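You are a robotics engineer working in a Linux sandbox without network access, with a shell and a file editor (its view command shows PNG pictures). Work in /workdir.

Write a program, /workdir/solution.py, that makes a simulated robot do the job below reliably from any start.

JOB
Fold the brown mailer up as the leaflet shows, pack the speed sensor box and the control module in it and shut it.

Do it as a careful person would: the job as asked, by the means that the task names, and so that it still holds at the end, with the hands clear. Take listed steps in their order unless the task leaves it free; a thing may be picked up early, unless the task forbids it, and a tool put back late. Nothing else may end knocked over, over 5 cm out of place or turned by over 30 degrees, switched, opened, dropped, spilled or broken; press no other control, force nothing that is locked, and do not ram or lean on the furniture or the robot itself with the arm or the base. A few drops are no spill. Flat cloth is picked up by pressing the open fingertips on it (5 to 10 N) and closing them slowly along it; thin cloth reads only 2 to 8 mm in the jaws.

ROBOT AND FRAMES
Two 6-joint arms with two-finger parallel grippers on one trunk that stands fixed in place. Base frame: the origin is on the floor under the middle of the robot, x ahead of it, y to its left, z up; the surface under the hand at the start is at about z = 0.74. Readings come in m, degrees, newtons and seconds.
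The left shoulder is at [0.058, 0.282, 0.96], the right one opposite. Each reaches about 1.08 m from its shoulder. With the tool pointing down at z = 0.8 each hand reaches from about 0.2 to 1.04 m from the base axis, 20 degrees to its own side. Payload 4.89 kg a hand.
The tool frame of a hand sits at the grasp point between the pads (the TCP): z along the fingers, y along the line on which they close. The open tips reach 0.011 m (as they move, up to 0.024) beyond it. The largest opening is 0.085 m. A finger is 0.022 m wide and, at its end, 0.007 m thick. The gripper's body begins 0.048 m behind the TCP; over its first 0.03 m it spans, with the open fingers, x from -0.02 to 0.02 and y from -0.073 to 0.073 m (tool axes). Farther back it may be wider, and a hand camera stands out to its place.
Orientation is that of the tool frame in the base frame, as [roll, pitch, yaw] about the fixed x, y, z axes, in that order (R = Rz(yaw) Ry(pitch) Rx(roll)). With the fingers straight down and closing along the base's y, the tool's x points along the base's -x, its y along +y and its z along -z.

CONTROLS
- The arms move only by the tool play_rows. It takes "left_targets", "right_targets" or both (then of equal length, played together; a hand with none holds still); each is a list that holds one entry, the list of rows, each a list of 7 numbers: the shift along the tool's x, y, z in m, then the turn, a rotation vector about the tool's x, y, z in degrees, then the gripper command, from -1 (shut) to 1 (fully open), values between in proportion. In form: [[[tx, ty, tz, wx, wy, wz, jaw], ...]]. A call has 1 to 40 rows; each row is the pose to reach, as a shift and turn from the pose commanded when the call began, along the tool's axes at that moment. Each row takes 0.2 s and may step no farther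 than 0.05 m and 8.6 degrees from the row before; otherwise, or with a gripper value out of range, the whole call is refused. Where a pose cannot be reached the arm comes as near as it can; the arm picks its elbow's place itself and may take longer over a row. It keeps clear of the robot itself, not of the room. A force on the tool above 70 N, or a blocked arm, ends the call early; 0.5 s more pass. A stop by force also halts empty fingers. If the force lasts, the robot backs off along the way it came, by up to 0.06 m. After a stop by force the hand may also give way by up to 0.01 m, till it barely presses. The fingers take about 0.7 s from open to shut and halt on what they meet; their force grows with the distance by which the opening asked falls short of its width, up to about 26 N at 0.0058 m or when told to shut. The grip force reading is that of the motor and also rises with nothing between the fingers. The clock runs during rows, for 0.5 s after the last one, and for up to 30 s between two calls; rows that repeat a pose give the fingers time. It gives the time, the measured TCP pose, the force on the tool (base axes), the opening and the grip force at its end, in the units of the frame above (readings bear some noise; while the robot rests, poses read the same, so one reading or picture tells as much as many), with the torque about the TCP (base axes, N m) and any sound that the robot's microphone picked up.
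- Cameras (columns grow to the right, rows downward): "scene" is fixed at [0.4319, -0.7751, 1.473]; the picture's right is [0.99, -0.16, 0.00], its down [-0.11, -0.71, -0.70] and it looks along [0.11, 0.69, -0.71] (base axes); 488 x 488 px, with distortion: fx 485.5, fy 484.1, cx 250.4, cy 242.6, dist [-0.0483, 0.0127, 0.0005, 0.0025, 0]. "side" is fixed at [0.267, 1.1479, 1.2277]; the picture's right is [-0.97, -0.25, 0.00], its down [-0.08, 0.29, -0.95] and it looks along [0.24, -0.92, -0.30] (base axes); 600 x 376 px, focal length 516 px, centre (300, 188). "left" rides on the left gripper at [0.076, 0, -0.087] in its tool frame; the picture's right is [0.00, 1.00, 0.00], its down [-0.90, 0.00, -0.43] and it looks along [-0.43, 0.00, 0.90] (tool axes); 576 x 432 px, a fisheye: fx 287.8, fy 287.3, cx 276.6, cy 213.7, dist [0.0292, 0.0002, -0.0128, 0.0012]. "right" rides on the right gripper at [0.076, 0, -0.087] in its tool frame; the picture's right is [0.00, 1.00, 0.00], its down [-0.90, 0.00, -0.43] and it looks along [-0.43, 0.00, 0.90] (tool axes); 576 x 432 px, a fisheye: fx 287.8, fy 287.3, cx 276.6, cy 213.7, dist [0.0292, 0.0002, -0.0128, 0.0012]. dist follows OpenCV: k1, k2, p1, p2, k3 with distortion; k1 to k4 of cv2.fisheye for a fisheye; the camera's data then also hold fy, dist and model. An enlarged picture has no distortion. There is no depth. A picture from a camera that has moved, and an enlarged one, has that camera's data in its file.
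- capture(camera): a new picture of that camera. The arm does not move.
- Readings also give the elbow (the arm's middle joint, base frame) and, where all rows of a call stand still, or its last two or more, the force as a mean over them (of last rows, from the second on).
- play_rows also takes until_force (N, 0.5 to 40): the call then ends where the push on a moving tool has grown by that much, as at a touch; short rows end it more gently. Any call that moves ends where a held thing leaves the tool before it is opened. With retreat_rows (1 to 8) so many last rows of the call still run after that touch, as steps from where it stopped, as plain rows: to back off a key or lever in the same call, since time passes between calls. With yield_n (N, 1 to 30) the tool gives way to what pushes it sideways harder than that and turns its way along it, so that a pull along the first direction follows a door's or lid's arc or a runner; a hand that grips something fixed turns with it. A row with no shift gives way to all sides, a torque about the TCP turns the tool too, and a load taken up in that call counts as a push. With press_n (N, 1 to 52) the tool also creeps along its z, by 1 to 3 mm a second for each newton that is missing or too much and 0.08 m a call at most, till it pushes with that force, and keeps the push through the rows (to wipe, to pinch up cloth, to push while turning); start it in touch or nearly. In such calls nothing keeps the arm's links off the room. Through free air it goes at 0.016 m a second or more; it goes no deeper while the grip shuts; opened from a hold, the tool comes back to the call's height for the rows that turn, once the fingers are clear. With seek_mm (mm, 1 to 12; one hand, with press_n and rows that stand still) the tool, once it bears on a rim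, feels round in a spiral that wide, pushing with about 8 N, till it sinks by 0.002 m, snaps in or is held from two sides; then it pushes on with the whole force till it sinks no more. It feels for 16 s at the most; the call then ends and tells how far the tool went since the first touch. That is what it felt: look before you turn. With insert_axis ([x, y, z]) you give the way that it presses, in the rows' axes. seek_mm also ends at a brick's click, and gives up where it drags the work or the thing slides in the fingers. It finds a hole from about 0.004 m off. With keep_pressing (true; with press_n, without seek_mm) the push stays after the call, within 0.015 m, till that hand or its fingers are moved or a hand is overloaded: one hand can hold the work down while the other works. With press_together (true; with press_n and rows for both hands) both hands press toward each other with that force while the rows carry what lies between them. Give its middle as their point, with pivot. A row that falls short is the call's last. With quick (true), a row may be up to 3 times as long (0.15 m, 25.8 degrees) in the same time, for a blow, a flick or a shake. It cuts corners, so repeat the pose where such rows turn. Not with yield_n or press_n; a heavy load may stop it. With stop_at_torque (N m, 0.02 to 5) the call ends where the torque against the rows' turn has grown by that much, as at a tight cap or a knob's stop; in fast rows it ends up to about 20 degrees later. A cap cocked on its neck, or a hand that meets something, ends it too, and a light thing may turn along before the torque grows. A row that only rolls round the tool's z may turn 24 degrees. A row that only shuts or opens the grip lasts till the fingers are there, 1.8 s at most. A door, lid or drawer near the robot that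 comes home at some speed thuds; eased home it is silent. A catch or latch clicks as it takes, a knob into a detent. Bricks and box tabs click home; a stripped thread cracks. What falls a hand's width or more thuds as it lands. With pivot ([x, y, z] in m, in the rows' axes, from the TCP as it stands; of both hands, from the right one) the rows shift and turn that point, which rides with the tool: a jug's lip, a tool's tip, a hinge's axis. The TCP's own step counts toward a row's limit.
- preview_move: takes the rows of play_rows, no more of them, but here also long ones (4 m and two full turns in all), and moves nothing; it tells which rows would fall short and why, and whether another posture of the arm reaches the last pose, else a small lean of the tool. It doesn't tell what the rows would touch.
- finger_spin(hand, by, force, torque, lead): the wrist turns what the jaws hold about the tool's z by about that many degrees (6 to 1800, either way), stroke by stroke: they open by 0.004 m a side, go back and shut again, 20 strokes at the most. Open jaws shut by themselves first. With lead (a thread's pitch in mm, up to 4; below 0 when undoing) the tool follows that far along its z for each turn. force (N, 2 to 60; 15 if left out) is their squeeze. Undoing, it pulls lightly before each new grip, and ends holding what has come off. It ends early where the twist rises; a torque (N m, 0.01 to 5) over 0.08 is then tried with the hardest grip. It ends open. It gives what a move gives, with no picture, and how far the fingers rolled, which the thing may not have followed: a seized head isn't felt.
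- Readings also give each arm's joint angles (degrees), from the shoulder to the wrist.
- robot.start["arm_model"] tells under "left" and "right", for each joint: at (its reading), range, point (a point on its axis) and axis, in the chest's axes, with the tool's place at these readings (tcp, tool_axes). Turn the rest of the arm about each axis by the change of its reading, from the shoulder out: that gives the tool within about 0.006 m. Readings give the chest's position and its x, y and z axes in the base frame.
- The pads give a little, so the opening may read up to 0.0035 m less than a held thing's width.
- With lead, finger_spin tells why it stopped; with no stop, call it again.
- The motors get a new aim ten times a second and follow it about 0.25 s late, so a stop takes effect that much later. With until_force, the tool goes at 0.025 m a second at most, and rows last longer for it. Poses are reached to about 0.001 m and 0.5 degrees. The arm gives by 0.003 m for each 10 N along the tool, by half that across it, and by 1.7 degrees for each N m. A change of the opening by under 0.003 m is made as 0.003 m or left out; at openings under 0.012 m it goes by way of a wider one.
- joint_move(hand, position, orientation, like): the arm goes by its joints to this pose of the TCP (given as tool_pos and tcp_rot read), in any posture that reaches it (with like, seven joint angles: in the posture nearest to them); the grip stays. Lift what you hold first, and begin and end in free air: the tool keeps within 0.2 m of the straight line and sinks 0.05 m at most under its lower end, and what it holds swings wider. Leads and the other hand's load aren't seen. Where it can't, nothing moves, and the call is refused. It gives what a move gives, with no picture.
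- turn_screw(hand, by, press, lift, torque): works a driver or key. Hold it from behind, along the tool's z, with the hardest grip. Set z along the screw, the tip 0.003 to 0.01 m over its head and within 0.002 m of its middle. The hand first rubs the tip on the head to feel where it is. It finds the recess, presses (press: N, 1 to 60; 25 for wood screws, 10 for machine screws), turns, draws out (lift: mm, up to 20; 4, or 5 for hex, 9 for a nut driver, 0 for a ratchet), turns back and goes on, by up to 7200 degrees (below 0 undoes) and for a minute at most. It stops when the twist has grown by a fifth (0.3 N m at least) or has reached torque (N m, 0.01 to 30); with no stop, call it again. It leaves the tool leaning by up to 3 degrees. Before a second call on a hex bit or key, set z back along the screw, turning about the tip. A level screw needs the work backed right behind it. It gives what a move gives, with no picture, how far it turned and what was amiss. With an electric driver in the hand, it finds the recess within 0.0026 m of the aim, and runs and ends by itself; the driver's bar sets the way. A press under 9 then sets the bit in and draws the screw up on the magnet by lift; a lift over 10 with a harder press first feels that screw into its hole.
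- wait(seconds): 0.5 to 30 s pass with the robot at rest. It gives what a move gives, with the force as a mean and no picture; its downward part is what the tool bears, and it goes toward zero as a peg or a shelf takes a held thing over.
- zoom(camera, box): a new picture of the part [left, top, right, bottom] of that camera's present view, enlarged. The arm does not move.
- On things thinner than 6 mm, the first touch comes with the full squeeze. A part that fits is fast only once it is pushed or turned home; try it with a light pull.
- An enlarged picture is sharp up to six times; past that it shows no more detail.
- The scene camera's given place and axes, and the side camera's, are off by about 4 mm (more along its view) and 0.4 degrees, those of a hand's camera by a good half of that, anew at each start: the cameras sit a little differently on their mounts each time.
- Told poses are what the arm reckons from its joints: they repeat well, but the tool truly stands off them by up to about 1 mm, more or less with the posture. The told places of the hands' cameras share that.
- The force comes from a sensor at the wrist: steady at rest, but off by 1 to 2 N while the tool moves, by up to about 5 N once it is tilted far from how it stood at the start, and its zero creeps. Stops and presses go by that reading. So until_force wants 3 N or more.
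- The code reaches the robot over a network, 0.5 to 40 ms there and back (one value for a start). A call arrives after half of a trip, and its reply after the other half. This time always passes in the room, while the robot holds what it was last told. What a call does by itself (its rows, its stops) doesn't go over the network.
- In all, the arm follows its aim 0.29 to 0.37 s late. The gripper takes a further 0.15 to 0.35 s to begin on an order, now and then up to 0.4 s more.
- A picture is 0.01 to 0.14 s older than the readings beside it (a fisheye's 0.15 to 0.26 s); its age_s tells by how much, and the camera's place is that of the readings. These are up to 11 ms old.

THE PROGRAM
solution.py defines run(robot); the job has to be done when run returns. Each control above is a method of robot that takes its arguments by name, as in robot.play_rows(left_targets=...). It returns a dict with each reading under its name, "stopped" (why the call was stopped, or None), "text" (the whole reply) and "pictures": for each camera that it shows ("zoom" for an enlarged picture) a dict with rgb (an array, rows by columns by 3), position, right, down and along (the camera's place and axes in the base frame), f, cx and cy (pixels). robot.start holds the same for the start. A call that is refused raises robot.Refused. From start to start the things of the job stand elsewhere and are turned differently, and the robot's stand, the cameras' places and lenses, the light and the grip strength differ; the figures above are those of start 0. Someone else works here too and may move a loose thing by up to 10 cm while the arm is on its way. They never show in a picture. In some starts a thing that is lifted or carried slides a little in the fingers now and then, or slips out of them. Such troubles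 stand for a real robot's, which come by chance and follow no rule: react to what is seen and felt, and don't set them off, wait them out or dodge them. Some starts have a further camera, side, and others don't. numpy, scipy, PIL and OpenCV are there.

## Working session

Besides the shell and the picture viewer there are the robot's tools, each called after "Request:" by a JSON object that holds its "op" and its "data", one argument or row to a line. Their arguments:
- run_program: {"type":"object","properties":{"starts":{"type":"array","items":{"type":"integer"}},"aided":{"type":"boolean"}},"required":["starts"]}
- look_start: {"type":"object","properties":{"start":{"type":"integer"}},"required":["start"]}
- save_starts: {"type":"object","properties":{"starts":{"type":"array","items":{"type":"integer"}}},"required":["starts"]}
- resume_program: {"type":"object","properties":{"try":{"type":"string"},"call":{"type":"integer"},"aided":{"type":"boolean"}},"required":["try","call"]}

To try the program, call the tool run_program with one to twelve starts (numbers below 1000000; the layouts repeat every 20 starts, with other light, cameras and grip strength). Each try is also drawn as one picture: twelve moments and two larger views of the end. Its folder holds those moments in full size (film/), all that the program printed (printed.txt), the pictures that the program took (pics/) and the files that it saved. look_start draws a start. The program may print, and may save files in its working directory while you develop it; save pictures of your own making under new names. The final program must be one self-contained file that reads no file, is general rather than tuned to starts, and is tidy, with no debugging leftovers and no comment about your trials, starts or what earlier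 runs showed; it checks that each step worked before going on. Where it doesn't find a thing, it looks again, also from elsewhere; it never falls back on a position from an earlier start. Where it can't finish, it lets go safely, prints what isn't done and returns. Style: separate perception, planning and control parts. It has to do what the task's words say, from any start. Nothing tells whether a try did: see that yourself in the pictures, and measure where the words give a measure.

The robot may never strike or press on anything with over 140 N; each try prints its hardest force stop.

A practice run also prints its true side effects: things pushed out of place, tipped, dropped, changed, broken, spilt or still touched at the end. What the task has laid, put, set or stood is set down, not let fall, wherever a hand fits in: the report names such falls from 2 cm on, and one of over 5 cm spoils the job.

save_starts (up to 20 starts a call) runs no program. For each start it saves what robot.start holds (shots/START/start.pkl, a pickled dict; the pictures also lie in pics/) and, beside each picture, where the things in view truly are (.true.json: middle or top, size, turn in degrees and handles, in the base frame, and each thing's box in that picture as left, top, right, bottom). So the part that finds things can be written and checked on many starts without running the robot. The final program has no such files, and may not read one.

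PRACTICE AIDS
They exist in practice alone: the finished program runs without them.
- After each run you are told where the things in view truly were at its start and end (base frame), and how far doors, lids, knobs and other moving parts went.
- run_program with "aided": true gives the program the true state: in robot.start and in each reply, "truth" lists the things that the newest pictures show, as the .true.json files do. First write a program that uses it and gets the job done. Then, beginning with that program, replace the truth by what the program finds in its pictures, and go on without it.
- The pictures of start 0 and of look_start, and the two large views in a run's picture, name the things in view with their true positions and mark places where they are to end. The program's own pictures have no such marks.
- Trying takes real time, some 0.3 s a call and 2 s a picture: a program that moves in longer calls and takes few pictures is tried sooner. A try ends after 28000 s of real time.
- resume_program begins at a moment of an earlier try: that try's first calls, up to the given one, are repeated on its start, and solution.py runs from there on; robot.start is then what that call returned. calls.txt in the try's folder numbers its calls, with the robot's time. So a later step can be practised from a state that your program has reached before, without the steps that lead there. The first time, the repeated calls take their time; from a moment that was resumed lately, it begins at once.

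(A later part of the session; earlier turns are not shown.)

```bash
cd /workdir && cat src/ctrl.py src/head.py
```

```text
# ======================================================================================
# Control
# ======================================================================================

LOWEST_AZIMUTH = {'left': -45, 'right': 45}
CRUISE = 270


class Trouble(Exception):
    """A step did not go as planned."""


def angle_between(axes, other):
    return np.degrees(Rotation.from_matrix(axes.T @ other).magnitude())


def rows_through(pose, path, step, turn):
    """Poses from pose along path, no more than step and turn apart."""
    rows = []
    for goal in path:
        twist = Rotation.from_matrix(pose.axes.T @ goal.axes).as_rotvec(degrees=True)
        count = int(max(np.linalg.norm(goal.at - pose.at) / step, np.linalg.norm(twist) / turn) - 1e-6) + 1
        rows += [Pose(pose.at + (goal.at - pose.at) * share, pose.axes @ rotation(*twist * share),
                      pose.gap + (goal.gap - pose.gap) * share) for share in np.arange(1, count + 1) / count]
        pose = goal
    return rows


def leans_of(axes, hand):
    """The inverse of attitude(), with the azimuth in the range that this hand's wrist covers."""
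    up = -axes[:, 2]
    level = np.hypot(up[0], up[1])
    lean = up[:2] / max(level, 1e-9) * np.degrees(np.arctan2(level, up[2]))
    x = rotation(lean[1], -lean[0], 0) @ axes[:, 0]
    return vec(*lean, (np.degrees(np.arctan2(x[1], x[0])) - LOWEST_AZIMUTH[hand]) % 360 + LOWEST_AZIMUTH[hand])


class Arms:
    """Both arms, in the base frame. It keeps track of the poses that the robot was last told."""

    def __init__(self, robot):
        self.robot, self.reading = robot, robot.start
        self.aims = {hand: self.sensed(hand) for hand in HANDS}
        self.mounts = {hand: np.zeros(6) for hand in HANDS}
        self.clicks = 0

    def sensed(self, hand):
        axes = Rotation.from_euler('xyz', self.reading[f'{hand}_tcp_rot'], degrees=True).as_matrix()
        return Pose(1000 * vec(*self.reading[f'{hand}_tool_pos']), axes, 1000 * self.reading[f'{hand}_gripper_width'])

    def force(self, hand):
        """The force on a tool: its mean, if the last rows stood still."""
        return vec(*self.reading.get(f'{hand}_mean force', self.reading[f'{hand}_wrist_force']))

    def rebase(self, hand):
        self.aims[hand] = opened(self.sensed(hand), self.aims[hand].gap)

    def view(self, hand):
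        picture = self.robot.capture(camera=hand)['pictures'][hand]
        return View(hand, picture, {name: self.sensed(name) for name in HANDS}, self.mounts[hand])

    def move(self, paths, step=30, turn=8, carrying=False, **options):
        """Plays each hand's path. True if a touch, asked for by until_force, ended it."""
        rows = {hand: rows_through(self.aims[hand], path, step, turn) for hand, path in paths.items()}
        count = max(map(len, rows.values()))
        rows = {hand: own + own[-1:] * (count - len(own)) for hand, own in rows.items()}
        for first in range(0, count, 40):
            batch = {hand: own[first:first + 40] for hand, own in rows.items()}
            stopped = self.play(batch, options)
            if not stopped:
                continue
            if 'held thing' in stopped:
                if carrying:
                    raise Trouble('it slipped from the fingers')
                rest = {hand: own[first + self.nearest(hand, batch[hand]):] for hand, own in rows.items()}
                return self.move(rest, step, turn, **options)
            if 'until_force' in options and 'fell short' not in stopped:
                return True
            raise Trouble(f'a move ended early ({stopped})')
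        return False

    def nearest(self, hand, poses):
        return int(np.argmin([np.linalg.norm(pose.at - self.aims[hand].at) for pose in poses]))

    def play(self, batch, options):
        """One call. A hand that ends farther from its aim than its load explains has fallen short of it."""
        targets, loads = {}, {hand: np.linalg.norm(self.force(hand)) for hand in batch}
        for hand, poses in batch.items():
            at, axes, _ = self.aims[hand]
            targets[f'{hand}_targets'] = [[
                np.r_[axes.T @ (pose.at - at) / 1000, Rotation.from_matrix(axes.T @ pose.axes).as_rotvec(degrees=True),
                      np.clip(2 * pose.gap / WIDE_OPEN - 1, -1, 1)].tolist() for pose in poses]]
        try:
            self.reading = self.robot.play_rows(**targets, **options)
        except self.robot.Refused as refusal:
            raise Trouble(f'the move was refused: {refusal}') from None
        self.clicks += 'click' in self.reading['text']
        stopped = self.reading['stopped']
        for hand, poses in batch.items():
            self.aims[hand] = poses[-1]
            load = max(loads[hand], np.linalg.norm(self.force(hand)))
            unexplained = np.linalg.norm(self.sensed(hand).at - poses[-1].at) - load / 1.5
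            if stopped or unexplained > 3:
                self.rebase(hand)
            if not stopped and unexplained > 12:
                stopped = f'the {hand} hand fell short'
        for hand in HANDS:
            if stopped and f'({hand} hand)' in stopped:
                self.rebase(hand)
        return stopped

    def fly(self, goals, height):
        """Up to height at least, across while the hand turns, and down to the goal."""
        paths = {}
        for hand, goal in goals.items():
            start = self.aims[hand]
            first, last = (np.r_[pose.at[:2], max(height, pose.at[2]), leans_of(pose.axes, hand)] for pose in (start, goal))
            count = int(max(np.linalg.norm((last - first)[:3]) / 40, np.linalg.norm((last - first)[3:]) / 7.5)) + 1
            across = [Pose(row[:3], attitude(*row[3:]), goal.gap) for row in np.linspace(first, last, count + 1)[1:]]
            paths[hand] = [start._replace(at=first[:3]), *across, goal, goal]
        self.move(paths, step=45, turn=8.4)
        for hand, goal in goals.items():
            sensed = self.sensed(hand)
            if np.linalg.norm(sensed.at - goal.at) > 1.5 or angle_between(sensed.axes, goal.axes) > 0.8:
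                self.rebase(hand)


class Hand:
    """One hand, told in a frame on the table. A mirrored hand plays the mirror image of what it is told."""

    def __init__(self, arms, name, frame, mirror):
        self.arms, self.name, self.frame, self.mirror = arms, name, frame, mirror

    def to_base(self, pose):
        at, axes, gap = mirrored(pose) if self.mirror else pose
        return Pose(self.frame.to_base(at), self.frame.axes @ axes, gap)

    def from_base(self, pose):
        pose = Pose(self.frame.from_base(pose.at), self.frame.axes.T @ pose.axes, pose.gap)
        return mirrored(pose) if self.mirror else pose

    @property
    def aim(self):
        return self.from_base(self.arms.aims[self.name])

    @property
    def actual(self):
        return self.from_base(self.arms.sensed(self.name))

    @property
    def force(self):
        return self.frame.axes.T @ self.arms.force(self.name) * vec(-1 if self.mirror else 1, 1, 1)

    def move(self, *path, **options):
        return self.arms.move({self.name: [self.to_base(pose) for pose in path]}, **options)

    def fly(self, goal, height=CRUISE):
        self.arms.fly({self.name: self.to_base(goal)}, self.frame.origin[2] + height)

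    def close(self, gap=0):
        self.move(opened(self.aim, gap), opened(self.aim, gap))
        return self.actual.gap

    def release(self, gap):
        self.move(opened(self.aim, gap), opened(self.aim, gap))
        self.arms.rebase(self.name)

    def press(self, pose, force):
        """From above pose, comes down on it and bears on it with force. Gives the depth of the aim."""
        self.move(shifted(pose, dz=8), step=15)
        unloaded, depth = self.force[2], min(force / 4, 6)
        for _ in range(4):
            self.move(shifted(pose, dz=-depth), step=2)
            felt = self.force[2] - unloaded
            if felt > 0.9 * force:
                break
            depth += np.clip((force - felt) / max(felt / depth, 3), 1, 6)
        if felt < 0.6 * force:
            raise Trouble('the fingertips found nothing firm to hold')
        return depth

    def lift_off(self):
        self.move(shifted(self.aim, dz=16), step=4)
        self.move(shifted(self.aim, dz=70))
"""Fold the brown mailer, pack the speed sensor box and the control module in it, and shut it.

Lengths are in mm and angles in degrees. The mailer's own frame has its origin on the table under
the middle of the base panel, u toward its right side wall, v toward the lid and z up.
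A pose is (TCP, tool axes, opening of the fingers).

Parts: geometry, perception, planning, control, and the job that ties them together.
"""
from collections import namedtuple

import cv2
import numpy as np
from scipy.spatial.transform import Rotation

# ======================================================================================
# Geometry
# ======================================================================================

HANDS = ('left', 'right')
SIDE = {'left': -1, 'right': 1}
OTHER = {'left': 'right', 'right': 'left'}
TABLE_HEIGHT = 740.0
CARD = 3.0
RIM_HEIGHT = 63.3
WIDE_OPEN = 85.0

Pose = namedtuple('Pose', 'at axes gap')


def vec(*values):
    return np.array(values, float)


UP = vec(0, 0, 1)


def cos(degrees):
    return np.cos(np.radians(degrees))


def sin(degrees):
    return np.sin(np.radians(degrees))


def wrapped(degrees, period=360):
    return (degrees + period / 2) % period - period / 2


def rotation(*degrees):
    """The matrix of a rotation vector."""
    return cv2.Rodrigues(np.radians(vec(*degrees)))[0]


def steps(start, end, size):
    return np.linspace(start, end, int(abs(end - start) / size) + 2)


class Frame:
    """A level frame on the table."""

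    def __init__(self, origin, yaw):
        self.origin, self.yaw = np.array(origin, float), wrapped(yaw)
        self.axes = rotation(0, 0, yaw)

    def to_base(self, points):
        return np.asarray(points) @ self.axes.T + self.origin

    def from_base(self, points):
        return (np.asarray(points) - self.origin) @ self.axes


def panel_table():
    """The die-cut blank, flat. For each panel: parent, a point on its crease, outward direction, outline."""
    def both_halves(half):
        return half + [(-u, v) for u, v in reversed(half)]

    corner = [(52.5 + 20 * cos(a), 245 + 20 * sin(a)) for a in range(0, 91, 30)]
    notch = [(11 * cos(a), -111 + 11 * sin(a)) for a in range(0, 90, 30)]
    ear = [(85, 54.5), (128, 54.5), (132, 58), (132, 93), (107, 108), (85, 109.5)]
    wing = [(77, 115), (88, 117.5), (98, 124), (108, 133), (118, 144), (128, 157), (128, 187), (77, 205)]
    table = {
        'base': (None, (0, 0), (0, 1), both_halves([(88, -51.5), (88, 51.5)])),
        'front': ('base', (0, -51.5), (0, -1), both_halves([(85, -51.5), (85, -111)] + notch)),
        'back': ('base', (0, 51.5), (0, 1), both_halves([(85, 51.5), (85, 111.3)])),
        'lid': ('back', (0, 111.3), (0, 1), both_halves([(77, 111.3), (77, 211.3)])),
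        'tuck': ('lid', (0, 211.3), (0, 1), both_halves([(72.5, 211.3)] + corner)),
    }
    for side, s in SIDE.items():
        for name, parent, point, outline in (
                ('outer', 'base', (88, 0), [(88, -52.7), (148.3, -52.7), (148.3, 52.7), (88, 52.7)]),
                ('top', f'{side} outer', (148.3, 0), [(148.3, -49), (155, -49), (155, 49), (148.3, 49)]),
                ('inner', f'{side} top', (155, 0), [(155, -49), (213, -45.7), (213, 45.7), (155, 49)]),
                ('front ear', 'front', (85, -51.5), [(u, -v) for u, v in ear]),
                ('back ear', 'back', (85, 51.5), ear),
                ('wing', 'lid', (77, 111.3), wing)):
            table[f'{side} {name}'] = parent, (s * point[0], point[1]), (s, 0), [(s * u, v) for u, v in outline]
    return table


PANELS = panel_table()
TRAY = {name: 90 for name in PANELS if name not in ('base', 'lid', 'tuck', 'left wing', 'right wing')}


def fold(angles):
    """For each panel, the turn and the shift that take its flat points (mid-card) to where they are."""
    placed = {'base': (np.eye(3), UP * CARD / 2)}
    for name, (parent, point, out, _) in PANELS.items():
        if parent:
            turn, shift = placed[parent]
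            angle, pivot = angles.get(name, 0.0), vec(*point, 0)
            own = rotation(out[1] * angle, -out[0] * angle, 0)
            placed[name] = turn @ own, shift + turn @ (pivot - own @ pivot)
    return placed


def crease(angles, name):
    """A panel's point on its crease, its outward direction and the normal of its inner face."""
    turn, shift = fold(angles)[name]
    _, point, out, _ = PANELS[name]
    return shift + turn @ vec(*point, 0), turn @ vec(*out, 0), turn[:, 2]


def tip_reach(gap):
    """How far the fingertips lie beyond the TCP at this opening."""
    return np.sqrt(57.1 ** 2 - (gap / 2 - 5) ** 2) - 32.9


def tip_points(gap, fingers=(-1, 1)):
    """The outline of the fingers' rounded ends, in the tool frame."""
    end, points = tip_reach(gap), []
    for finger in fingers:
        for s in (-1, 1):
            for a in range(0, 91, 15):
                x, z = 6.5 + 4.5 * cos(a), end - 4.5 + 4.5 * sin(a)
                points += [(s * x, finger * (gap / 2 + depth), z) for depth in (0, 7)]
            points += [(s * 7, finger * (gap / 2 + 11), end - 6), (s * 7, finger * (gap / 2 + 12.5), end - 10)]
    return np.array(points)


# An item's faces are drawn as patches (x0, y0, x1, y1, colour as a share of the table's red, green and blue).
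# Its place is the middle of its body, at x = middle: that is the same point if its ends are mistaken for each other.
Item = namedtuple('Item', 'name length width height middle underside printing')
WHITE, BLUE, PRINT, DARK, GREY = (1.5, 1.4, 1.3), (.5, .7, 1.2), (.95, .9, .85), (.5, .47, .44), (1.2, 1.12, 1.05)
ITEMS = (
    Item('speed sensor box', 100, 46, 18, 0, ((-50, -23, 50, 23, WHITE),),
         ((-50, 11, 50, 21.5, BLUE), (-50, -21.5, 50, -19.5, BLUE), (-33, -2, 33, 9, PRINT))),
    Item('control module', 89, 50, 18, -8, ((-44.5, -25, 29, 25, DARK), (29, -13, 44.5, 13, GREY)),
         ((-29, -14, 13, 14, WHITE),)),
)
```

```bash
cd /workdir && cat src/see.py
```

```text
# ======================================================================================
# Perception
# ======================================================================================

Mailer = namedtuple('Mailer', 'frame angles')
Lie = namedtuple('Lie', 'at tilt yaw')  # of an item's top, in the mailer's frame; it is tilted about v
CARD_TINT = 0.40
GOOD_FIT = 0.025
GOOD_MATCH = 0.65
CONTENTS = np.array([(u, v, z) for u in (-60, 60) for v in (-38, 32) for z in (CARD, 42)])


def hand_spheres(pose, with_body):
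    """Spheres (centre, radius) that cover a gripper."""
    spheres = [((0, s * (pose.gap / 2 + 6), z), 15) for s in (-1, 1) for z in steps(tip_reach(pose.gap) - 8, -30, 10)]
    spheres += [((0, s * y, -50), 24) for s in (-1, 1) for y in (0, 30, 55)]
    if with_body:
        spheres += [((0, 0, z), 60) for z in range(-80, -300, -40)] + [((80, 0, -100), 32)]
    return [(pose.at + pose.axes @ vec(*centre), radius) for centre, radius in spheres]


class View:
    """A picture from a hand's fisheye, with its colours measured against the table's.

    tint is log(red / blue): 0 on the table, a little more on the floor, most on card.
    evidence is 1 on card, -1 where there is none, and 0 where a hand or darkness hides the answer.
    """

    def __init__(self, hand, picture, hand_poses, mount):
        self.hand, self.mount = hand, mount
        self.place = 1000 * vec(*picture['position'])
        self.axes = Rotation.from_matrix([picture[k] for k in ('right', 'down', 'along')]).as_matrix()
        self.focal, self.centre = vec(picture['f'], picture['fy']), vec(picture['cx'], picture['cy'])
        self.distortion = np.r_[picture['dist'][::-1], 1]
        colour = cv2.GaussianBlur(picture['rgb'].astype(np.float32), (0, 0), 0.7) + 4
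        tint = np.log(colour[..., 0] / colour[..., 2])
        clear = self.clear_of(hand_poses, tint.shape)
        lit = clear & (colour.mean(2) > 60)
        table = lit & (abs(tint - np.percentile(tint[lit], 20)) < 0.04)
        self.colour = colour / np.median(colour[table], 0)
        self.tint = tint - np.median(tint[table])
        self.seen = (clear & (self.colour.mean(2) > 0.2)).astype(np.float32)
        self.evidence = np.clip((self.tint - CARD_TINT) / 0.08, -1, 1) * self.seen

    def clear_of(self, hand_poses, shape):
        clear = np.ones(shape, np.uint8)
        for hand, pose in hand_poses.items():
            for centre, radius in hand_spheres(pose, hand != self.hand):
                ray = centre - self.place
                if ray @ self.axes[2] > 0:
                    size = self.focal[0] * np.arcsin(min(1, radius / np.linalg.norm(ray)))
                    cv2.circle(clear, [int(c) for c in self.project(centre)], int(size) + 3, 0, -1)
        return clear > 0

    def project(self, points, mount=None):
        """Pixels of base-frame points. mount is how the camera sits off its told place: a shift and a turn."""
        mount = self.mount if mount is None else mount
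        rays = ((points - self.place) @ self.axes.T - mount[:3]) @ rotation(*mount[3:])
        radius = np.hypot(rays[..., 0], rays[..., 1]) + 1e-9
        angle = np.minimum(np.arctan2(radius, rays[..., 2]), 1.5)
        return rays[..., :2] * (angle * np.polyval(self.distortion, angle ** 2) / radius)[..., None] * self.focal + self.centre

    def from_above(self, layer, centre, reach, cell):
        """A layer of the picture laid on the level plane through centre: columns along x, rows along y."""
        return sample(layer, self.project(plan_points(centre, reach, cell)))


def plan_points(centre, reach, cell):
    ticks = np.arange(-round(reach / cell), round(reach / cell) + 1) * cell
    x, y = np.meshgrid(ticks, ticks)
    return centre + np.stack([x, y, 0 * x], -1)


def sample(layer, pixels):
    pixels = pixels.astype(np.float32)
    return cv2.remap(layer, pixels[..., 0], pixels[..., 1], cv2.INTER_LINEAR)


def fill_hull(canvas, points, value=1):
    cv2.fillConvexPoly(canvas, cv2.convexHull(np.round(points.reshape(-1, 2) * 8).astype(np.int32)), value, shift=3)


def best_match(plan, centre, cell, pattern, yaws, method):
    """The best score of a pattern on a plan around centre, and the frame of the pattern's middle there."""
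    size, best = len(plan), (-np.inf, None)
    for yaw in yaws:
        turn = cv2.getRotationMatrix2D(((size - 1) / 2, (size - 1) / 2), float(yaw), 1)
        scores = cv2.matchTemplate(cv2.warpAffine(plan, turn, (size, size)), pattern, method)
        _, score, _, peak = cv2.minMaxLoc(scores)
        if score > best[0]:
            offset = (vec(*peak) - (vec(*scores.shape[::-1]) - 1) / 2) * cell
            best = score, Frame(Frame(centre, yaw).to_base(vec(*offset, 0)), yaw)
    return best


def find_table_edge(views, height):
    """The x of the table's front edge, or None."""
    centre, reach, cell, found = vec(400, 0, height), 450, 2, []
    for view in views:
        tint, seen = (view.from_above(layer, centre, reach, cell) for layer in (view.tint, view.seen))
        table = (seen > 0.99) & (abs(tint) < 0.13)
        floor = (seen > 0.99) & (tint > 0.15) & (tint < CARD_TINT)
        for table_row, floor_row in zip(table, floor):
            starts = np.flatnonzero(np.convolve(table_row, np.ones(20), 'valid') == 20)
            if len(starts) and starts[0] > 12 and floor_row[starts[0] - 12:starts[0] - 2].all():
                found.append(centre[0] - reach + (starts[0] - 0.5) * cell)
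    return float(np.median(found)) if len(found) > 50 else None


def item_pattern(item, patches, cell):
    half = np.ceil(vec(item.length / 2 + 6, item.width / 2 + 6) / cell).astype(int)
    fine = np.full(((2 * half[1] + 1) * 4, (2 * half[0] + 1) * 4, 3), 0.92, np.float32)
    for *corners, colour in patches:
        (x0, y0), (x1, y1) = np.round((np.reshape(corners, (2, 2)) / cell + half + 0.5) * 4).astype(int)
        fine[y0:y1, x0:x1] = colour
    return cv2.GaussianBlur(cv2.resize(fine, None, fx=0.25, fy=0.25, interpolation=cv2.INTER_AREA) - 1, (0, 0), 0.8)


def match_item(item, view, near, reach, allowed=None, slope=np.eye(3)):
    """The score and the frame of the middle of an item's top, sought in the level plane through near.

    With a slope, the plane and the frame in it are to be thought of as turned by that about near.
    An item may have fallen over, but its plain underside has to match better than its printed face.
    """
    layer = (view.colour - 1) * (view.seen * (view.evidence < 0))[..., None]

    def match(patches, centre, span, cell, yaws, mask=None):
        points = plan_points(centre, span, cell)
        plan = sample(layer, view.project(near + (points - near) @ slope.T))
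        if mask:
            plan *= mask(points)[..., None]
        plan += np.random.default_rng(0).normal(0, 0.03, plan.shape).astype(np.float32)
        return best_match(plan, centre, cell, item_pattern(item, patches, cell), yaws, cv2.TM_CCOEFF_NORMED)

    def match_face(patches, handicap):
        _, frame = match(patches, near, reach + 65, 3, range(0, 360, 10), allowed)
        _, frame = match(patches, frame.origin, 85, 1, frame.yaw + np.r_[steps(-8, 8, 2), steps(172, 188, 2)])
        score, frame = match(patches, frame.origin, 70, 1, frame.yaw + steps(-1.5, 1.5, 0.6))
        return score - handicap, Frame(frame.to_base(vec(item.middle, 0, 0)), frame.yaw)

    return max(match_face(item.underside + item.printing, 0), match_face(item.underside, 0.23), key=lambda found: found[0])


def find_item(item, views, near, reach, allowed=None):
    """The frame of an item's top, or None if no view shows it."""
    score, frame = max((match_item(item, view, near, reach, allowed) for view in views), key=lambda match: match[0])
    return frame if score > GOOD_MATCH else None


def find_item_on_table(item, views, edge, height):
    return find_item(item, views, vec(edge + 200, 0, height + item.height), 560,
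                     lambda points: (points[..., 0] > edge) & (points[..., 0] < edge + 440))


def resting_places(item, floor):
    """How an item may lie after a fall at the right side wall: u and z of its top's middle, and its tilt."""
    places = [(0, floor + item.height, 0), (85, RIM_HEIGHT + item.height, 0), (175, item.height, 0)]
    for way, wall, ground in ((1, 89.5, 0), (-1, 80, floor)):
        for tilt in range(24, 70, 6):
            foot = min((RIM_HEIGHT - ground) / sin(tilt), item.length) * cos(tilt)
            places.append((wall + way * (foot - item.length / 2 * cos(tilt) + item.height * sin(tilt)),
                           ground + item.length / 2 * sin(tilt) + item.height * cos(tilt), way * tilt))
    return places


def find_item_at_mailer(item, views, frame, places):
    """The lie of an item near one of the places (u, z, tilt), each judged in the view that faces it; or None."""
    best = GOOD_MATCH, None
    for u, z, tilt in places:
        near, slope = frame.to_base(vec(u, 0, z)), rotation(*frame.axes[:, 1] * tilt)
        view = max(views, key=lambda view: (view.place - near) @ slope[:, 2] / np.linalg.norm(view.place - near))
        score, top = match_item(item, view, near, 35, slope=slope)
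        along, across, _ = (top.origin - near) @ frame.axes
        if score > best[0] and abs(along) < (15 if tilt else 45) + abs(item.middle) and abs(across) < 32:
            at = frame.from_base(near + slope @ (top.origin - near))
            best = score, Lie(at, tilt, wrapped(top.yaw - frame.yaw, 180))
    return best[1]


def is_bare_table(views, centre, reach):
    for view in views:
        tint, seen = (view.from_above(layer, centre, reach, 4) for layer in (view.tint, view.seen))
        if ((seen > 0.99) & (abs(tint) < 0.1)).mean() > 0.97:
            return True
    return False


def outline_samples():
    """Points along the outline of each panel on both faces of the card, and whose neighbours they are."""
    flat, following = {}, []
    for name, (_, _, _, outline) in PANELS.items():
        corners = np.array(outline, float)
        rim = np.vstack([np.linspace(a, b, int(np.linalg.norm(b - a) / 6) + 1, endpoint=False)
                         for a, b in zip(corners, np.roll(corners, -1, 0))])
        flat[name] = np.stack([np.c_[rim, np.full(len(rim), z)] for z in (-CARD / 2, CARD / 2)], 1)
        following += list(len(following) + np.roll(np.arange(len(rim)), -1))
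    return flat, np.array(following)


RIMS, FOLLOWING = outline_samples()
RIM_ENDS = np.cumsum([len(rim) for rim in RIMS.values()])[:-1]


def rim_points(mailer):
    """The outline samples in the base frame: sample, face, coordinate."""
    placed = fold(mailer.angles)
    return mailer.frame.to_base(np.vstack([rim @ placed[name][0].T + placed[name][1] for name, rim in RIMS.items()]))


def silhouette(pixels, shape):
    mask = np.zeros(shape, np.float32)
    for panel in np.split(pixels, RIM_ENDS):
        fill_hull(mask, panel)
    return mask


def overlap(mailer, views):
    points = rim_points(mailer)
    return sum((silhouette(view.project(points), view.tint.shape) * view.evidence).sum() for view in views)


def misfit(mailer, views):
    """The share of the mailer's area in the pictures that disagrees with this model of it."""
    points, wrong, area = rim_points(mailer), 0, 1e-6
    for view in views:
        mask = silhouette(view.project(points), view.tint.shape)
        core, near, around = (change(mask, np.ones((size, size), np.uint8))
                              for change, size in ((cv2.erode, 5), (cv2.dilate, 5), (cv2.dilate, 31)))
        fill_hull(core, view.project(mailer.frame.to_base(CONTENTS)), 0)
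        wrong += (core * (view.evidence < -0.5)).sum() + ((around - near) * (view.evidence > 0.5)).sum()
        area += (mask * view.seen).sum()
    return wrong / area if area > 2000 else 1.0


def search_mailer(mailer, views, reach, yaws):
    """The mailer moved to where its outline best covers the card that is seen within reach."""
    cell, half = 5, 70
    centre, best = mailer.frame.origin, []
    points = rim_points(mailer)
    groups = [[view] for view in views] if mailer.angles else [views]
    for group in groups:
        eye = group[0].place
        cast = eye + (points - eye) * ((eye[2] - centre[2]) / (eye[2] - points[..., 2]))[..., None]
        mask = silhouette(mailer.frame.from_base(cast)[..., :2] / cell + half, (2 * half + 1,) * 2)
        pattern = 2 * mask - cv2.dilate(mask, np.ones((13, 13), np.uint8))
        plan = sum(view.from_above(view.evidence, centre, reach + half * cell, cell) for view in group)
        _, frame = best_match(np.clip(plan, -1, 1), centre, cell, pattern, mailer.frame.yaw + yaws, cv2.TM_CCORR)
        best.append(Mailer(frame, mailer.angles))
    return max(best, key=lambda found: overlap(found, views))


def scan_creases(mailer, views, spans):
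    """Each crease in turn is set to the angle in its span that covers the most card; ties keep the old angle."""
    for name, (low, high) in spans.items():
        old = mailer.angles.get(name, 0.0)
        options = [Mailer(mailer.frame, {**mailer.angles, name: a}) for a in (old, *steps(low, high, 6))]
        mailer = max(options, key=lambda option: overlap(option, views) - abs(option.angles[name] - old))
    return mailer


def outline_edges(view, points, reach):
    """For the samples on the model's silhouette: sample, face, outward normal and the card's edge in the picture."""
    pixels = view.project(points)
    mask = silhouette(pixels, view.tint.shape)
    middle = pixels.mean(1)
    along = middle[FOLLOWING] - middle[np.argsort(FOLLOWING)]
    across = along[:, ::-1] * (1, -1) / (np.linalg.norm(along, axis=1, keepdims=True) + 1e-9)
    index, normal = np.tile(np.arange(len(pixels)), 2), np.vstack([across, -across])
    face = np.einsum('nfc,nc->nf', pixels[index], normal).argmax(1)
    start = pixels[index, face]

    def profile(layer, offsets):
        return sample(layer, start[:, None] + normal[:, None] * offsets[:, None])

    usable = (profile(mask, vec(2, 3.5, 5)).max(1) < 0.1) & (np.linalg.norm(along[index], axis=1) > 2.5)
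    offsets = np.arange(-reach - 2, reach + 2.1, 0.5)
    tint, seen = profile(view.tint, offsets), profile(view.seen, offsets) > 0.99
    inside, outside = tint[:, :-8], tint[:, 8:]
    is_edge = (inside > CARD_TINT) & (outside < CARD_TINT) & (inside - outside > 0.15) & seen[:, :-8] & seen[:, 8:]
    drop = np.where(is_edge, tint[:, 3:-5] - tint[:, 5:-3], -1) - 0.003 * abs(offsets[4:-4])
    rows, peak = np.arange(len(index)), drop.argmax(1)
    window = tint[rows[:, None], peak[:, None] + np.arange(9)]
    share = (window - window[:, -1:]) / np.maximum(window[:, :1] - window[:, -1:], 0.1)
    distance = offsets[peak] + 0.5 * (np.clip(share, 0, 1).sum(1) - 0.5)
    keep = usable & is_edge[rows, peak]
    return index[keep], face[keep], normal[keep], (start + normal * distance[:, None])[keep]


def fit_mailer(mailer, views, creases=(), mounts=None):
    """Place, turn and the named creases fitted to the card's edges. Given mounts are fitted too, in place."""
    hands = sorted(mounts or ())
    start = np.r_[mailer.frame.origin[:2], mailer.frame.yaw, [mailer.angles.get(name, 0.0) for name in creases],
                  np.zeros(6 * len(hands))]
    spread = np.r_[30, 30, 10, [4] * len(creases), [0.7, 0.7, 1, 0.1, 0.1, 0.1] * len(hands)]

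    def unpack(x):
        frame = Frame(vec(*x[:2], mailer.frame.origin[2]), x[2])
        return (Mailer(frame, {**mailer.angles, **dict(zip(creases, x[3:]))}),
                dict(zip(hands, x[3 + len(creases):].reshape(-1, 6))))

    def residuals(x, edges):
        model, offsets = unpack(x)
        points = rim_points(model)
        return np.concatenate([((view.project(points[index, face], offsets.get(view.hand)) - target) * normal).sum(1)
                               for view, (index, face, normal, target) in zip(views, edges)])

    x = start.copy()
    for reach in (12, 10, 7, 5, 3, 3):
        points = rim_points(unpack(x)[0])
        edges = [outline_edges(view, points, reach) for view in views]
        misses = residuals(x, edges)
        slope = np.transpose([(residuals(x + nudge, edges) - misses) / 0.01 for nudge in 0.01 * np.eye(len(x))])
        change = np.zeros(len(x))
        for _ in range(5):
            weighted = slope.T / (1 + ((misses + slope @ change) / (reach / 4)) ** 2)
            change = np.linalg.solve(weighted @ slope + np.diag(spread ** -2), (start - x) / spread ** 2 - weighted @ misses)
        x += change
        for hand, offset in unpack(x)[1].items():
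            mounts[hand][:] = offset
    return unpack(x)[0]


def fit_folds(mailer, views, spans):
    """The mailer fitted to the views, with the creases that may lie anywhere in their spans."""
    mailer = fit_mailer(mailer, views, list(spans))
    return fit_mailer(scan_creases(mailer, views, spans), views, list(spans)) if spans else mailer


def recognise_mailer(guess, views, spans):
    """As fit_folds; where that explains the views badly, the mailer is sought farther off, then with all creases free."""
    def better(*options):
        return min(options, key=lambda option: misfit(option, views))

    mailer = fit_folds(guess, views, spans)
    for reach, yaws in ((160, np.arange(-45, 46, 3)), (260, np.arange(0, 360, 4))):
        if misfit(mailer, views) > GOOD_FIT:
            mailer = better(mailer, fit_folds(search_mailer(guess, views, reach, yaws), views, spans))
    if misfit(mailer, views) > 2 * GOOD_FIT:
        mailer = better(mailer, fit_folds(mailer, views, {name: (-60, 130) for name in PANELS if name != 'base'}))
    return mailer
```

```bash
cd /workdir && cat src/plan.py; cat m.py; ls runs | tail -30
```

```text
# ======================================================================================
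# Planning
# Poses in the mailer's frame are those of the right hand; the left hand works their mirror image.
# ======================================================================================

CAMERA_IN_TOOL = vec(76, 0, -87)
BLANK_MIDDLE = vec(0, 20, 0)
ROBOT_FRONT = 195
TABLE_DEPTH = 380
DRAG_GAIN = 1.25
DRAG_STEP = 6
GRIP_DEPTH = 12


def attitude(lean_u, lean_v, camera):
    """Axes of a hand that points down, its body leaning by these degrees and its camera toward this azimuth."""
    return rotation(-lean_v, lean_u, 0) @ rotation(0, 0, camera) @ np.diag([1., -1, -1])


def shifted(pose, du=0, dv=0, dz=0):
    return pose._replace(at=pose.at + vec(du, dv, dz))


def backed(pose, distance):
    return pose._replace(at=pose.at - pose.axes[:, 2] * distance)


def opened(pose, gap):
    return pose._replace(gap=gap)


def mirrored(pose):
    flip = vec(-1, 1, 1)
    return Pose(pose.at * flip, flip[:, None] * pose.axes * vec(1, -1, 1), pose.gap)


def tips_of(pose, fingers=(-1, 1)):
    return tip_points(pose.gap, fingers) @ pose.axes.T + pose.at


def touching(axes, gap, point, normal, fingers=(-1, 1)):
    """The pose at which the fingertips press along normal on a face, at point."""
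    tips = tip_points(gap, fingers) @ axes.T
    lead = tips @ normal
    weight = np.exp(lead - lead.max())
    middle = weight @ tips / weight.sum()
    return Pose(point - middle - normal * (lead.max() - middle @ normal), axes, gap)


def on_panel(angles, name, radius, u, axes, gap=0, fingers=(-1, 1)):
    """The fingertips on a panel's outer face, this far from its crease."""
    point, out, normal = crease(angles, name)
    return touching(axes, gap, point + radius * out - normal * CARD / 2 + vec(u, 0, 0), normal, fingers)


def raised_to(pose, lowest):
    return shifted(pose, dz=max(0, lowest - tips_of(pose)[:, 2].min()))


def between(keys, counts):
    keys = np.array(keys, float)
    return [keys[0]] + [a + (b - a) * k / n for a, b, n in zip(keys, keys[1:], counts) for k in range(1, n + 1)]


# ---- Looking

def looking(axes, target, distance):
    """The pose whose camera has target in the free part of its picture."""
    return Pose(target - axes @ (distance * vec(-sin(8), 0, cos(8)) + CAMERA_IN_TOOL), axes, WIDE_OPEN)


def watch_pose():
    return looking(attitude(40, 8, -90), vec(0, 45, 30), 420)


def calibration_poses():
    return [looking(attitude(*angles), vec(20, 45, 0), distance) for angles, distance in (
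        ((48, 0, 180), 350), ((25, 0, 0), 360), ((36, -8, 55), 380))]


def survey_pose(hand, x, y, tilt):
    """In the frame of the table: the camera above (x, y), tilted toward the robot."""
    axes = attitude(tilt, 0, 180)
    return Pose(vec(x, -SIDE[hand] * y, 370) - axes @ CAMERA_IN_TOOL, axes, WIDE_OPEN)


# ---- Where the mailer is worked on

def station_at_edge(edge, height):
    """The lid points away from the robot and the front wall hangs over the table's edge."""
    return Frame(vec(edge + 85, 0, height), -90)


def station_for_back(edge, height):
    """Turned so that the right hand reaches behind the lid and the left arm keeps clear of its shoulder."""
    return Frame(vec(edge + 85, 0, height), -108)


def station_for_tray(edge, height):
    """Far enough from the shoulders for hands that lean outward."""
    return Frame(vec(max(edge + 75, 445), 0, height), -90)


def lies_at(frame, station, slack=1):
    u, v, _ = station.from_base(frame.origin) / slack
    return abs(u) < 20 and abs(v) < 5 and abs(wrapped(frame.yaw - station.yaw)) < 2.5 * slack


def blank_route(frame, goal, edge):
    """Frames along which the flat blank is turned and slid to goal, clear of the robot and the table's back."""
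    start, end = frame.to_base(BLANK_MIDDLE), goal.to_base(BLANK_MIDDLE)
    turn = wrapped(goal.yaw - frame.yaw)
    rim = rim_points(Mailer(Frame(vec(0, 0, 0), 0), {}))[:, 0] - BLANK_MIDDLE
    route = [Frame(start, frame.yaw)]
    for share in np.linspace(0, 1, int(abs(turn) / 6) + 2):
        turned = Frame(start + (end - start) * share, frame.yaw + turn * share)
        reach = rim @ turned.axes[0]
        turned.origin[0] = max(min(turned.origin[0], edge + TABLE_DEPTH - reach.max()), ROBOT_FRONT - reach.min())
        route.append(turned)
    return route


def drag_paths(route, edge):
    """One stroke along the route, with a hand on each side of the blank's middle, and the frame that it ends at.

    The hands go a little farther than the blank is to, since the card creeps under them. Their poses come in
    pairs, one short row apart: so they keep their distance, and go too slowly to judder on the table.
    """
    turns = DRAG_GAIN * (np.unwrap([frame.yaw for frame in route], period=360) - route[0].yaw)
    places = [route[0].origin + DRAG_GAIN * (frame.origin - route[0].origin) for frame in route]
    for count in range(len(route), 1, -1):
        bearings = 90 - turns[count - 1] / 2 + turns[:count]
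        points = {hand: np.array([place[:2] - SIDE[hand] * 100 * vec(cos(bearing), sin(bearing))
                                  for place, bearing in zip(places, bearings)]) for hand in HANDS}
        if abs(turns[count - 1]) <= 104 and min(own[:, 0].min() for own in points.values()) > edge + 20:
            break
    axes = {hand: attitude(0, -SIDE[hand] * 22, -SIDE[hand] * 90) for hand in HANDS}
    rows = np.linalg.norm(np.diff(list(points.values()), axis=1), axis=2).max(0).astype(int) // DRAG_STEP + 1
    paths = {hand: [pressing(*point, axes[hand]) for point in between(points[hand], rows)] for hand in HANDS}
    return paths, Frame(route[count - 1].to_base(-BLANK_MIDDLE), route[count - 1].yaw)


def is_in_the_way(place, route):
    return abs(place[1]) < 325 or min(np.linalg.norm((frame.origin - place)[:2]) for frame in route) < 320


def parking_places(place, route, edge):
    side = np.sign(place[1])
    y = side * max(385, max(side * frame.origin[1] for frame in route) + 335)
    return [vec(edge + x, y + side * dy, place[2]) for dy in (0, 60) for x in (140, 220, 90, 290)]


# ---- Holding the mailer

def pressing(u, v, axes, gap=0):
    return touching(axes, gap, vec(u, v, CARD), -UP)


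HOLD_ON_LID = pressing(0, 135, attitude(15, -25, -90))
HOLD_ON_FAR_WALL = pressing(-105, 30, attitude(38, 0, -90))
HOLD_FOR_LIFT = pressing(0, -20, attitude(25, -25, -45))
HOLD_ON_BASE = pressing(45, 28, attitude(30, -14, -90))
HOLD_ON_SIDE_FLAP = pressing(144, -18, attitude(45, 0, 180), 45)


def pinch_on_front(tip_height):
    axes = attitude(25, 0, 0)
    return Pose(vec(28, -51.5, tip_height) - axes[:, 2] * tip_reach(0), axes, 62)


def hold_on_side_wall():
    axes = attitude(22, 0, 0)
    return Pose(vec(89.5, 0, RIM_HEIGHT) - axes @ vec(-1.5, 0, tip_reach(62)), axes, 62)


# ---- Raising the flaps that lie flat on the table

FLAPS = {'tuck': ('tuck', 53.7, 0, 180), 'inner': ('right top', 64.7, 32, -90)}


def on_flap_edge(flap, angle, squeeze):
    """Shut, upright fingers whose back bears on a flap's free edge, so that friction lifts it to this angle."""
    name, length, along, camera = FLAPS[flap]
    point, out, normal = crease({name: angle}, name)
    level = crease({}, name)[1]
    corner = point + along * abs(level[[1, 0, 2]]) + (length - squeeze) * out - normal * CARD / 2
    return Pose(corner + 7 * level + UP * tip_reach(0), attitude(0, 0, camera), 0)


def lid_lift_path(last):
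    """The fingers go under the tuck flap from the side and raise lid and back wall by it."""
    shaft = np.vstack([tip_points(0) - UP * depth for depth in range(0, 28, 2)])
    path = []
    for angle in np.r_[steps(0, 10, 2), steps(13, last, 3)]:
        axes = attitude(42, np.interp(angle, [30, 100], [0, 20]), 180)
        point, out, normal = crease({'back': angle, 'lid': min(angle * 0.75, 10), 'tuck': 28}, 'tuck')
        radius, u = np.interp(angle, [0, 2, 10, last], [40, 40, 8, 28]), np.interp(angle, [0, 6], [66, 62])
        at = point + radius * out + vec(u, 0, 0) - axes[:, 2] * tip_reach(0)
        under = shaft @ axes.T + at
        at = at - normal * (((under[under[:, 0] < 72.5] - point) @ normal).max() + CARD / 2)
        path.append((angle, raised_to(Pose(at, axes, 0), 1)))
    return path


# ---- Front and back wall

def on_front(angle):
    """Shut fingers that hold the front wall at this angle: by its edge while it is low, then by its face."""
    axes = attitude(0, -np.interp(angle, [20, 60], [15, 25]), 90)
    point, out, normal = crease({'front': angle}, 'front')
    if axes[:, 2] @ normal >= 0:
        return on_panel({'front': angle}, 'front', np.interp(angle, [70, 110, 125, 175], [49, 54, 54, 44]), 45, axes)
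    rim = point + vec(45, 0, 0) - normal * CARD / 2 + np.interp(angle, [20, 45], [57.5, 59.5]) * out
    return Pose(rim - axes @ vec(11 * np.sign(axes[:, 0] @ normal), 0, tip_reach(0) - 11), axes, 0)


def on_back(angle):
    """Shut fingers behind the back wall: high up on the lid at first, then on the wall itself."""
    axes = attitude(np.interp(angle, [65, 120], [30, 5]), np.interp(angle, [65, 120], [46, 25]), -90)
    return on_panel({'back': angle}, 'back', np.interp(angle, [88, 108, 125, 175], [120, 54, 54, 44]), -35, axes)


def behind_lid(angle):
    return on_panel({'back': angle}, 'back', 130, 50, attitude(30, 30, -90))


def wall_angle_at(name, pose):
    """The angle of a wall that the fingertips bear on at this pose."""
    tips, angles = tips_of(pose), np.arange(100, 185, 0.5)
    lead = [((tips - point) @ normal).max() + CARD / 2 for point, _, normal in (crease({name: a}, name) for a in angles)]
    return angles[np.abs(lead).argmin()]


# ---- Ears and side walls

def ear_path(wall, last):
    """Shut fingers sweep an ear inward, well past the angle at which it is to rest.

    The back wall isn't held, and if it tips forward its ear jams on the card below. So that ear is pushed
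    low and far out, by fingers that rise as they go, while the hand winds its way round the lid's wing.
    """
    keys = {  # ear, lean along u and v, the camera's azimuth, radius and height of the touch
        'back': [(-15, 44, 20, -166, 37, 7), (15, 42, 4, -150, 37, 8), (45, 37, -16, -175, 37, 15),
                 (75, 39, -27, -178, 36, 20), (110, 35, -32, -122, 33, 15), (160, 28, -30, -105, 33, 15)],
        'front': [(100, 6, -14, -90, 33, 32), (150, 6, -6, -90, 33, 32)]}
    name, (angles, *columns), path = f'right {wall} ear', np.transpose(keys[wall]), []
    for angle in steps(-62 if wall == 'back' else -55, last, 7):
        *leans, radius, height = (np.interp(angle, angles, column) for column in columns)
        pose = on_panel({wall: 90, name: angle}, name, radius, 0, attitude(*leans))
        path.append((angle, shifted(pose, dz=height - tips_of(pose)[:, 2].min())))
    return path


def side_path(outer, top, inner):
    """The inner finger raises the side and rolls the inner wall down over the ears; the outer one backs the wall.

    A side whose angles show that it has been rolled and has sprung back is taken between the fingers as it stands.
    """
    keys = [  # outer wall, wall top, inner wall, radius of the touch, lean along u and v, opening, outer finger's slack
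        (0, 0, 15, 44, 40, 0, 0, 0), (2, 6, 34, 44, 40, 0, 0, 0), (20, 8, 44, 42, 40, 0, 0, 0),
        (55, 8, 44, 42, 32, -5, 0, 0), (90, 9, 46, 42, 22, -9, 44, 0), (90, 12, 70, 36, 20, -12, 50, 6),
        (90, 12, 100, 34, 20, -14, 44, 1), (90, 12, 135, 32, 10, -15, 30, 0), (90, 28, 133, 32, 0, -18, 18, 0)]
    counts, path = (2, 4, 6, 6, 4, 5, 5, 4), []
    if outer > 30 and top + inner > 48:
        keys = [(outer - 5, 25, 72, 32, min(100 - outer, 52), -14, 50, 10), (78, 22, 90, 34, 30, -14, 44, 2), *keys[-3:]]
        counts = counts[-4:]
    for outer, top, inner, radius, lean_u, lean_v, gap, slack in between(keys, counts):
        angles = {'right outer': outer, 'right top': top, 'right inner': inner}
        axes = attitude(lean_u, lean_v, -90)
        (point, out, normal), (foot, _, inward) = crease(angles, 'right inner'), crease(angles, 'right outer')
        finger = 1 if axes[0, 1] < 0 else -1
        if axes[:, 2] @ normal < 0 and outer < 45:
            pose = Pose(point - normal * CARD / 2 + 60 * out - axes @ vec(0, finger * 12.5, tip_reach(0) - 16), axes, gap)
        else:
            for _ in range(6):
                pose = on_panel(angles, 'right inner', radius, 0, axes, gap, (finger,))
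                if inner >= 70:
                    gap += ((tips_of(pose, (-finger,)) - foot) @ inward).max() + CARD / 2 + slack
        path.append(raised_to(pose, 2))
    return path


def on_ridge(lean, gap, height):
    """The fingers straddle the double wall; the edge of the leaning palm is over its ridge at this height."""
    axes = attitude(0, -lean, -90)
    return Pose(vec(84.6, -22, height) - axes @ vec(15, 0, -48), axes, gap)


# ---- The lid

def before_lid(angle):
    """Shut fingers on the inner face of the lid."""
    point, out, normal = crease({**TRAY, 'lid': angle}, 'lid')
    axes = attitude(28, np.interp(angle, [-70, -5], [0, -36]), -90)
    return touching(axes, 0, point + 68 * out + normal * CARD / 2 + vec(50, 0, 0), -normal)


def across_lid(lid, gap, offset=0):
    """The fingers point in from the side, within the lid's plane, and close across it."""
    point, out, normal = crease({**TRAY, 'lid': lid}, 'lid')
    along = -cos(38) * vec(1, 0, 0) - sin(38) * out
    at = point + 60 * out + vec(54, 0, 0) + normal * offset - along * tip_reach(0)
    return Pose(at, np.column_stack([np.cross(normal, along), normal, along]), gap)


def on_wing(lid, angle, gap):
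    """The front finger on a wing's outer face. Past upright, an open back finger comes to lie behind the lid."""
    axes = across_lid(lid, 0).axes
    hinge, rise, inward = crease({**TRAY, 'lid': lid}, 'lid')
    point, out, normal = crease({**TRAY, 'lid': lid, 'right wing': angle}, 'right wing')
    contact = point + 60 * rise + np.interp(angle, [60, 150], [36, 30]) * out - normal * CARD / 2
    if not gap:
        return touching(axes, 0, contact, normal)
    for _ in range(5):
        pose = touching(axes, gap, contact, normal, (1,))
        if angle > 95:
            gap += (pose.at - hinge) @ inward - gap / 2 + CARD / 2 + np.interp(angle, [95, 135], [8, 0])
    return pose


def inside_wing(lid, angle):
    """The side of the shut fingers bears on a wing's inner face, at its free edge."""
    point, out, normal = crease({**TRAY, 'lid': lid, 'right wing': angle}, 'right wing')
    edge = point + 61 * crease({**TRAY, 'lid': lid}, 'lid')[1] + 51 * out + normal * CARD / 2
    axes = attitude(16, -18, 0)
    return Pose(edge - axes @ vec(11, 0, tip_reach(0) - 17), axes, 0)


def on_tuck(lid, angle):
    axes = attitude(30, np.interp(lid + angle, [0, 90], [30, 0]), -90)
    return on_panel({**TRAY, 'lid': lid, 'tuck': angle}, 'tuck', 38, 30, axes)


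def shut_path(first):
    """The back finger brings the lid down; the front one presses the tuck flap in until it is behind the front wall."""
    keys = [  # lid, tuck flap, the back finger's distance from the flap, lean, opening
        (first, 60, 8, 28, 80), (0, 60, 14, 25, 80), (30, 60, 20, 22, 80), (40, 62, 22, 14, 56), (46, 88, 27, -8, 0),
        (53, 114, 31, -24, 0), (67, 107, 29, -22, 34), (73, 102, 26, -15, 45), (92, 90, 18, -5, 50)]
    path = []
    for lid, tuck, back, lean, gap in between(keys, (7, 5, 3, 4, 4, 4, 2, 5)):
        angles, axes = {**TRAY, 'lid': lid, 'tuck': tuck}, attitude(15, lean, 0)
        behind = 1 if axes[1, 1] > 0 else -1
        corner, _, inward = crease(angles, 'tuck')
        for _ in range(12):
            pose = on_panel(angles, 'lid', 100 - back, 20, axes, gap, (behind,))
            if 40 < lid <= 67:
                gap = np.clip(gap + ((tips_of(pose, (-behind,)) - corner) @ inward).max() + CARD / 2, 0, 76)
        path.append(pose)
    return path


# ---- The items

def over_item(top, camera, width):
    """Upright fingers across an item whose top has its middle at top."""
    return Pose(top + UP * (tip_reach(width) - GRIP_DEPTH), attitude(0, 0, camera), width)


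def packing_poses(item, top):
    """The hand with an item: in the mailer, as deep as the knuckles allow; above it; and out beside it."""
    inside = opened(over_item(vec(0, -5, max(top + 2, 21 + GRIP_DEPTH)), 0, item.width), item.width - 5)
    above = opened(over_item(vec(0, -5, 72 + item.height), 0, item.width), item.width - 5)
    return inside, above, shifted(above, du=190)


PEERING = Pose(vec(25, -5, 165), attitude(0, 0, 0), WIDE_OPEN)


def is_between_walls(point, mailer):
    return mailer.angles.get('front', 0) > 45 and (abs(mailer.frame.from_base(point)[:2]) < (120, 65)).all()


def is_inside(lie):
    return lie.tilt == 0 and lie.at[2] < RIM_HEIGHT and abs(lie.at[0]) < 80


def is_on_wall(lie):
    return lie.tilt != 0 or lie.at[2] > RIM_HEIGHT


def across_leaning(item, lie, side):
    """Fingers square to the top of an item that rests on a wall, toward its raised end."""
    axes = attitude(min(abs(lie.tilt), 50), 0, 180 + side * lie.yaw)
    offset = vec(15 if lie.tilt else 0, 0, GRIP_DEPTH - tip_reach(item.width))
    return Pose(lie.at * vec(side, 1, 1) + axes @ offset, axes, item.width + 14)


def shift_to_clear(item, lie):
    """How far a packed item has to go, inward and back, to leave room for the wing and the tuck flap."""
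    along, across = abs(rotation(0, 0, lie.yaw)[:2, :2]) @ vec(item.length / 2 + abs(item.middle), item.width / 2)
    return vec(min(0, 66 - abs(lie.at[0]) - along), max(0, across - lie.at[1] - 38))


def on_packed(lie):
    return touching(attitude(15, 0, 0), 0, vec(abs(lie.at[0]), *lie.at[1:]), -UP)
#!/usr/bin/env python3
"""./m.py [final | LAST | RUN STEP [LAST]]  -> solution.py"""
import sys,glob,pickle,py_compile,os
os.chdir('/workdir'); a=sys.argv[1:]
s=''.join(open(f'src/{f}.py').read() for f in('head','see','plan','ctrl','job'))
if a!=['final']:
    st=None; first=0; last=None
    if len(a)==1: last=int(a[0])
    if len(a)>=2:
        r,_,n=a[0].partition('_'); d=glob.glob(f'runs/{int(r):03d}_start{n or "*"}')[0]; first=int(a[1]); st=pickle.load(open(d+'/dbg.pkl','rb'))['states'][first]; last=int(a[2]) if len(a)>2 else None
        print('resume',d.split('/')[1],'call',st['n'])
    s+=open('src/dbg.py').read()+f'FIRST,LAST,RESUME={first},{last},{st!r}\n'
    if os.path.exists('src/extra.py'): s+=open('src/extra.py').read()
open('solution.py','w').write(s); py_compile.compile('solution.py',doraise=True)
071_start37
072_start37
073_start37
074_start37
075_start37
076_start37
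077_start37
078_start50
078_start51
078_start52
078_start53
078_start54
078_start55
078_start56
078_start57
078_start58
078_start59
079_start50
080_start50
081_start50
082_start60
082_start61
082_start62
082_start63
082_start64
082_start65
082_start66
082_start67
082_start68
082_start69
```

```bash
cd /workdir && cat runs/082_start61/printed.txt; cut -c1-260 runs/082_start61/calls.txt; ls runs/082_start61 runs/082_start61/pics
```

```text
Trouble while trying to lay the blank straight at the table's edge: the control module is not where it was set down.
Traceback (most recent call last):
  File "solution.py", line 1670, in run
    Job(robot).run()
    ~~~~~~~~~~~~~~^^
  File "solution.py", line 1658, in run
    self.attempt(*remaining[0])
    ~~~~~~~~~~~~^^^^^^^^^^^^^^^
  File "solution.py", line 1649, in attempt
    return how(*arguments)
  File "solution.py", line 1246, in place_blank
    in_the_way = [item for item in ITEMS if is_in_the_way(self.places[item].origin, route)]
                                                          ^^^^^^^^^^^^^^^^^^^^^^^^
AttributeError: 'NoneType' object has no attribute 'origin'
1 2.3 s play_rows
2 2.4 s capture
3 2.4 s capture
4 4.5 s play_rows
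5 4.5 s capture
6 4.6 s capture
7 23.9 s play_rows
8 23.9 s capture
9 25.6 s play_rows
10 27.7 s play_rows
11 30.1 s play_rows
12 32.1 s play_rows
13 35.2 s play_rows
14 36.5 s play_rows
15 38.1 s play_rows
16 39.6 s play_rows
17 39.7 s capture
18 41.2 s play_rows
19 42.7 s play_rows
20 44.0 s play_rows
21 48.7 s play_rows
22 48.7 s capture
23 48.7 s capture
runs/082_start61:
calls.txt
film
film.png
pics
printed.txt
solution.py

runs/082_start61/pics:
000_left.json
000_left.png
000_right.json
000_right.png
000_scene.json
000_scene.png
000_side.json
000_side.png
002_left.json
002_left.png
003_right.json
003_right.png
005_left.json
005_left.png
006_right.json
006_right.png
009_right.json
009_right.png
020_right.json
020_right.png
027_left.json
027_left.png
028_right.json
028_right.png
```

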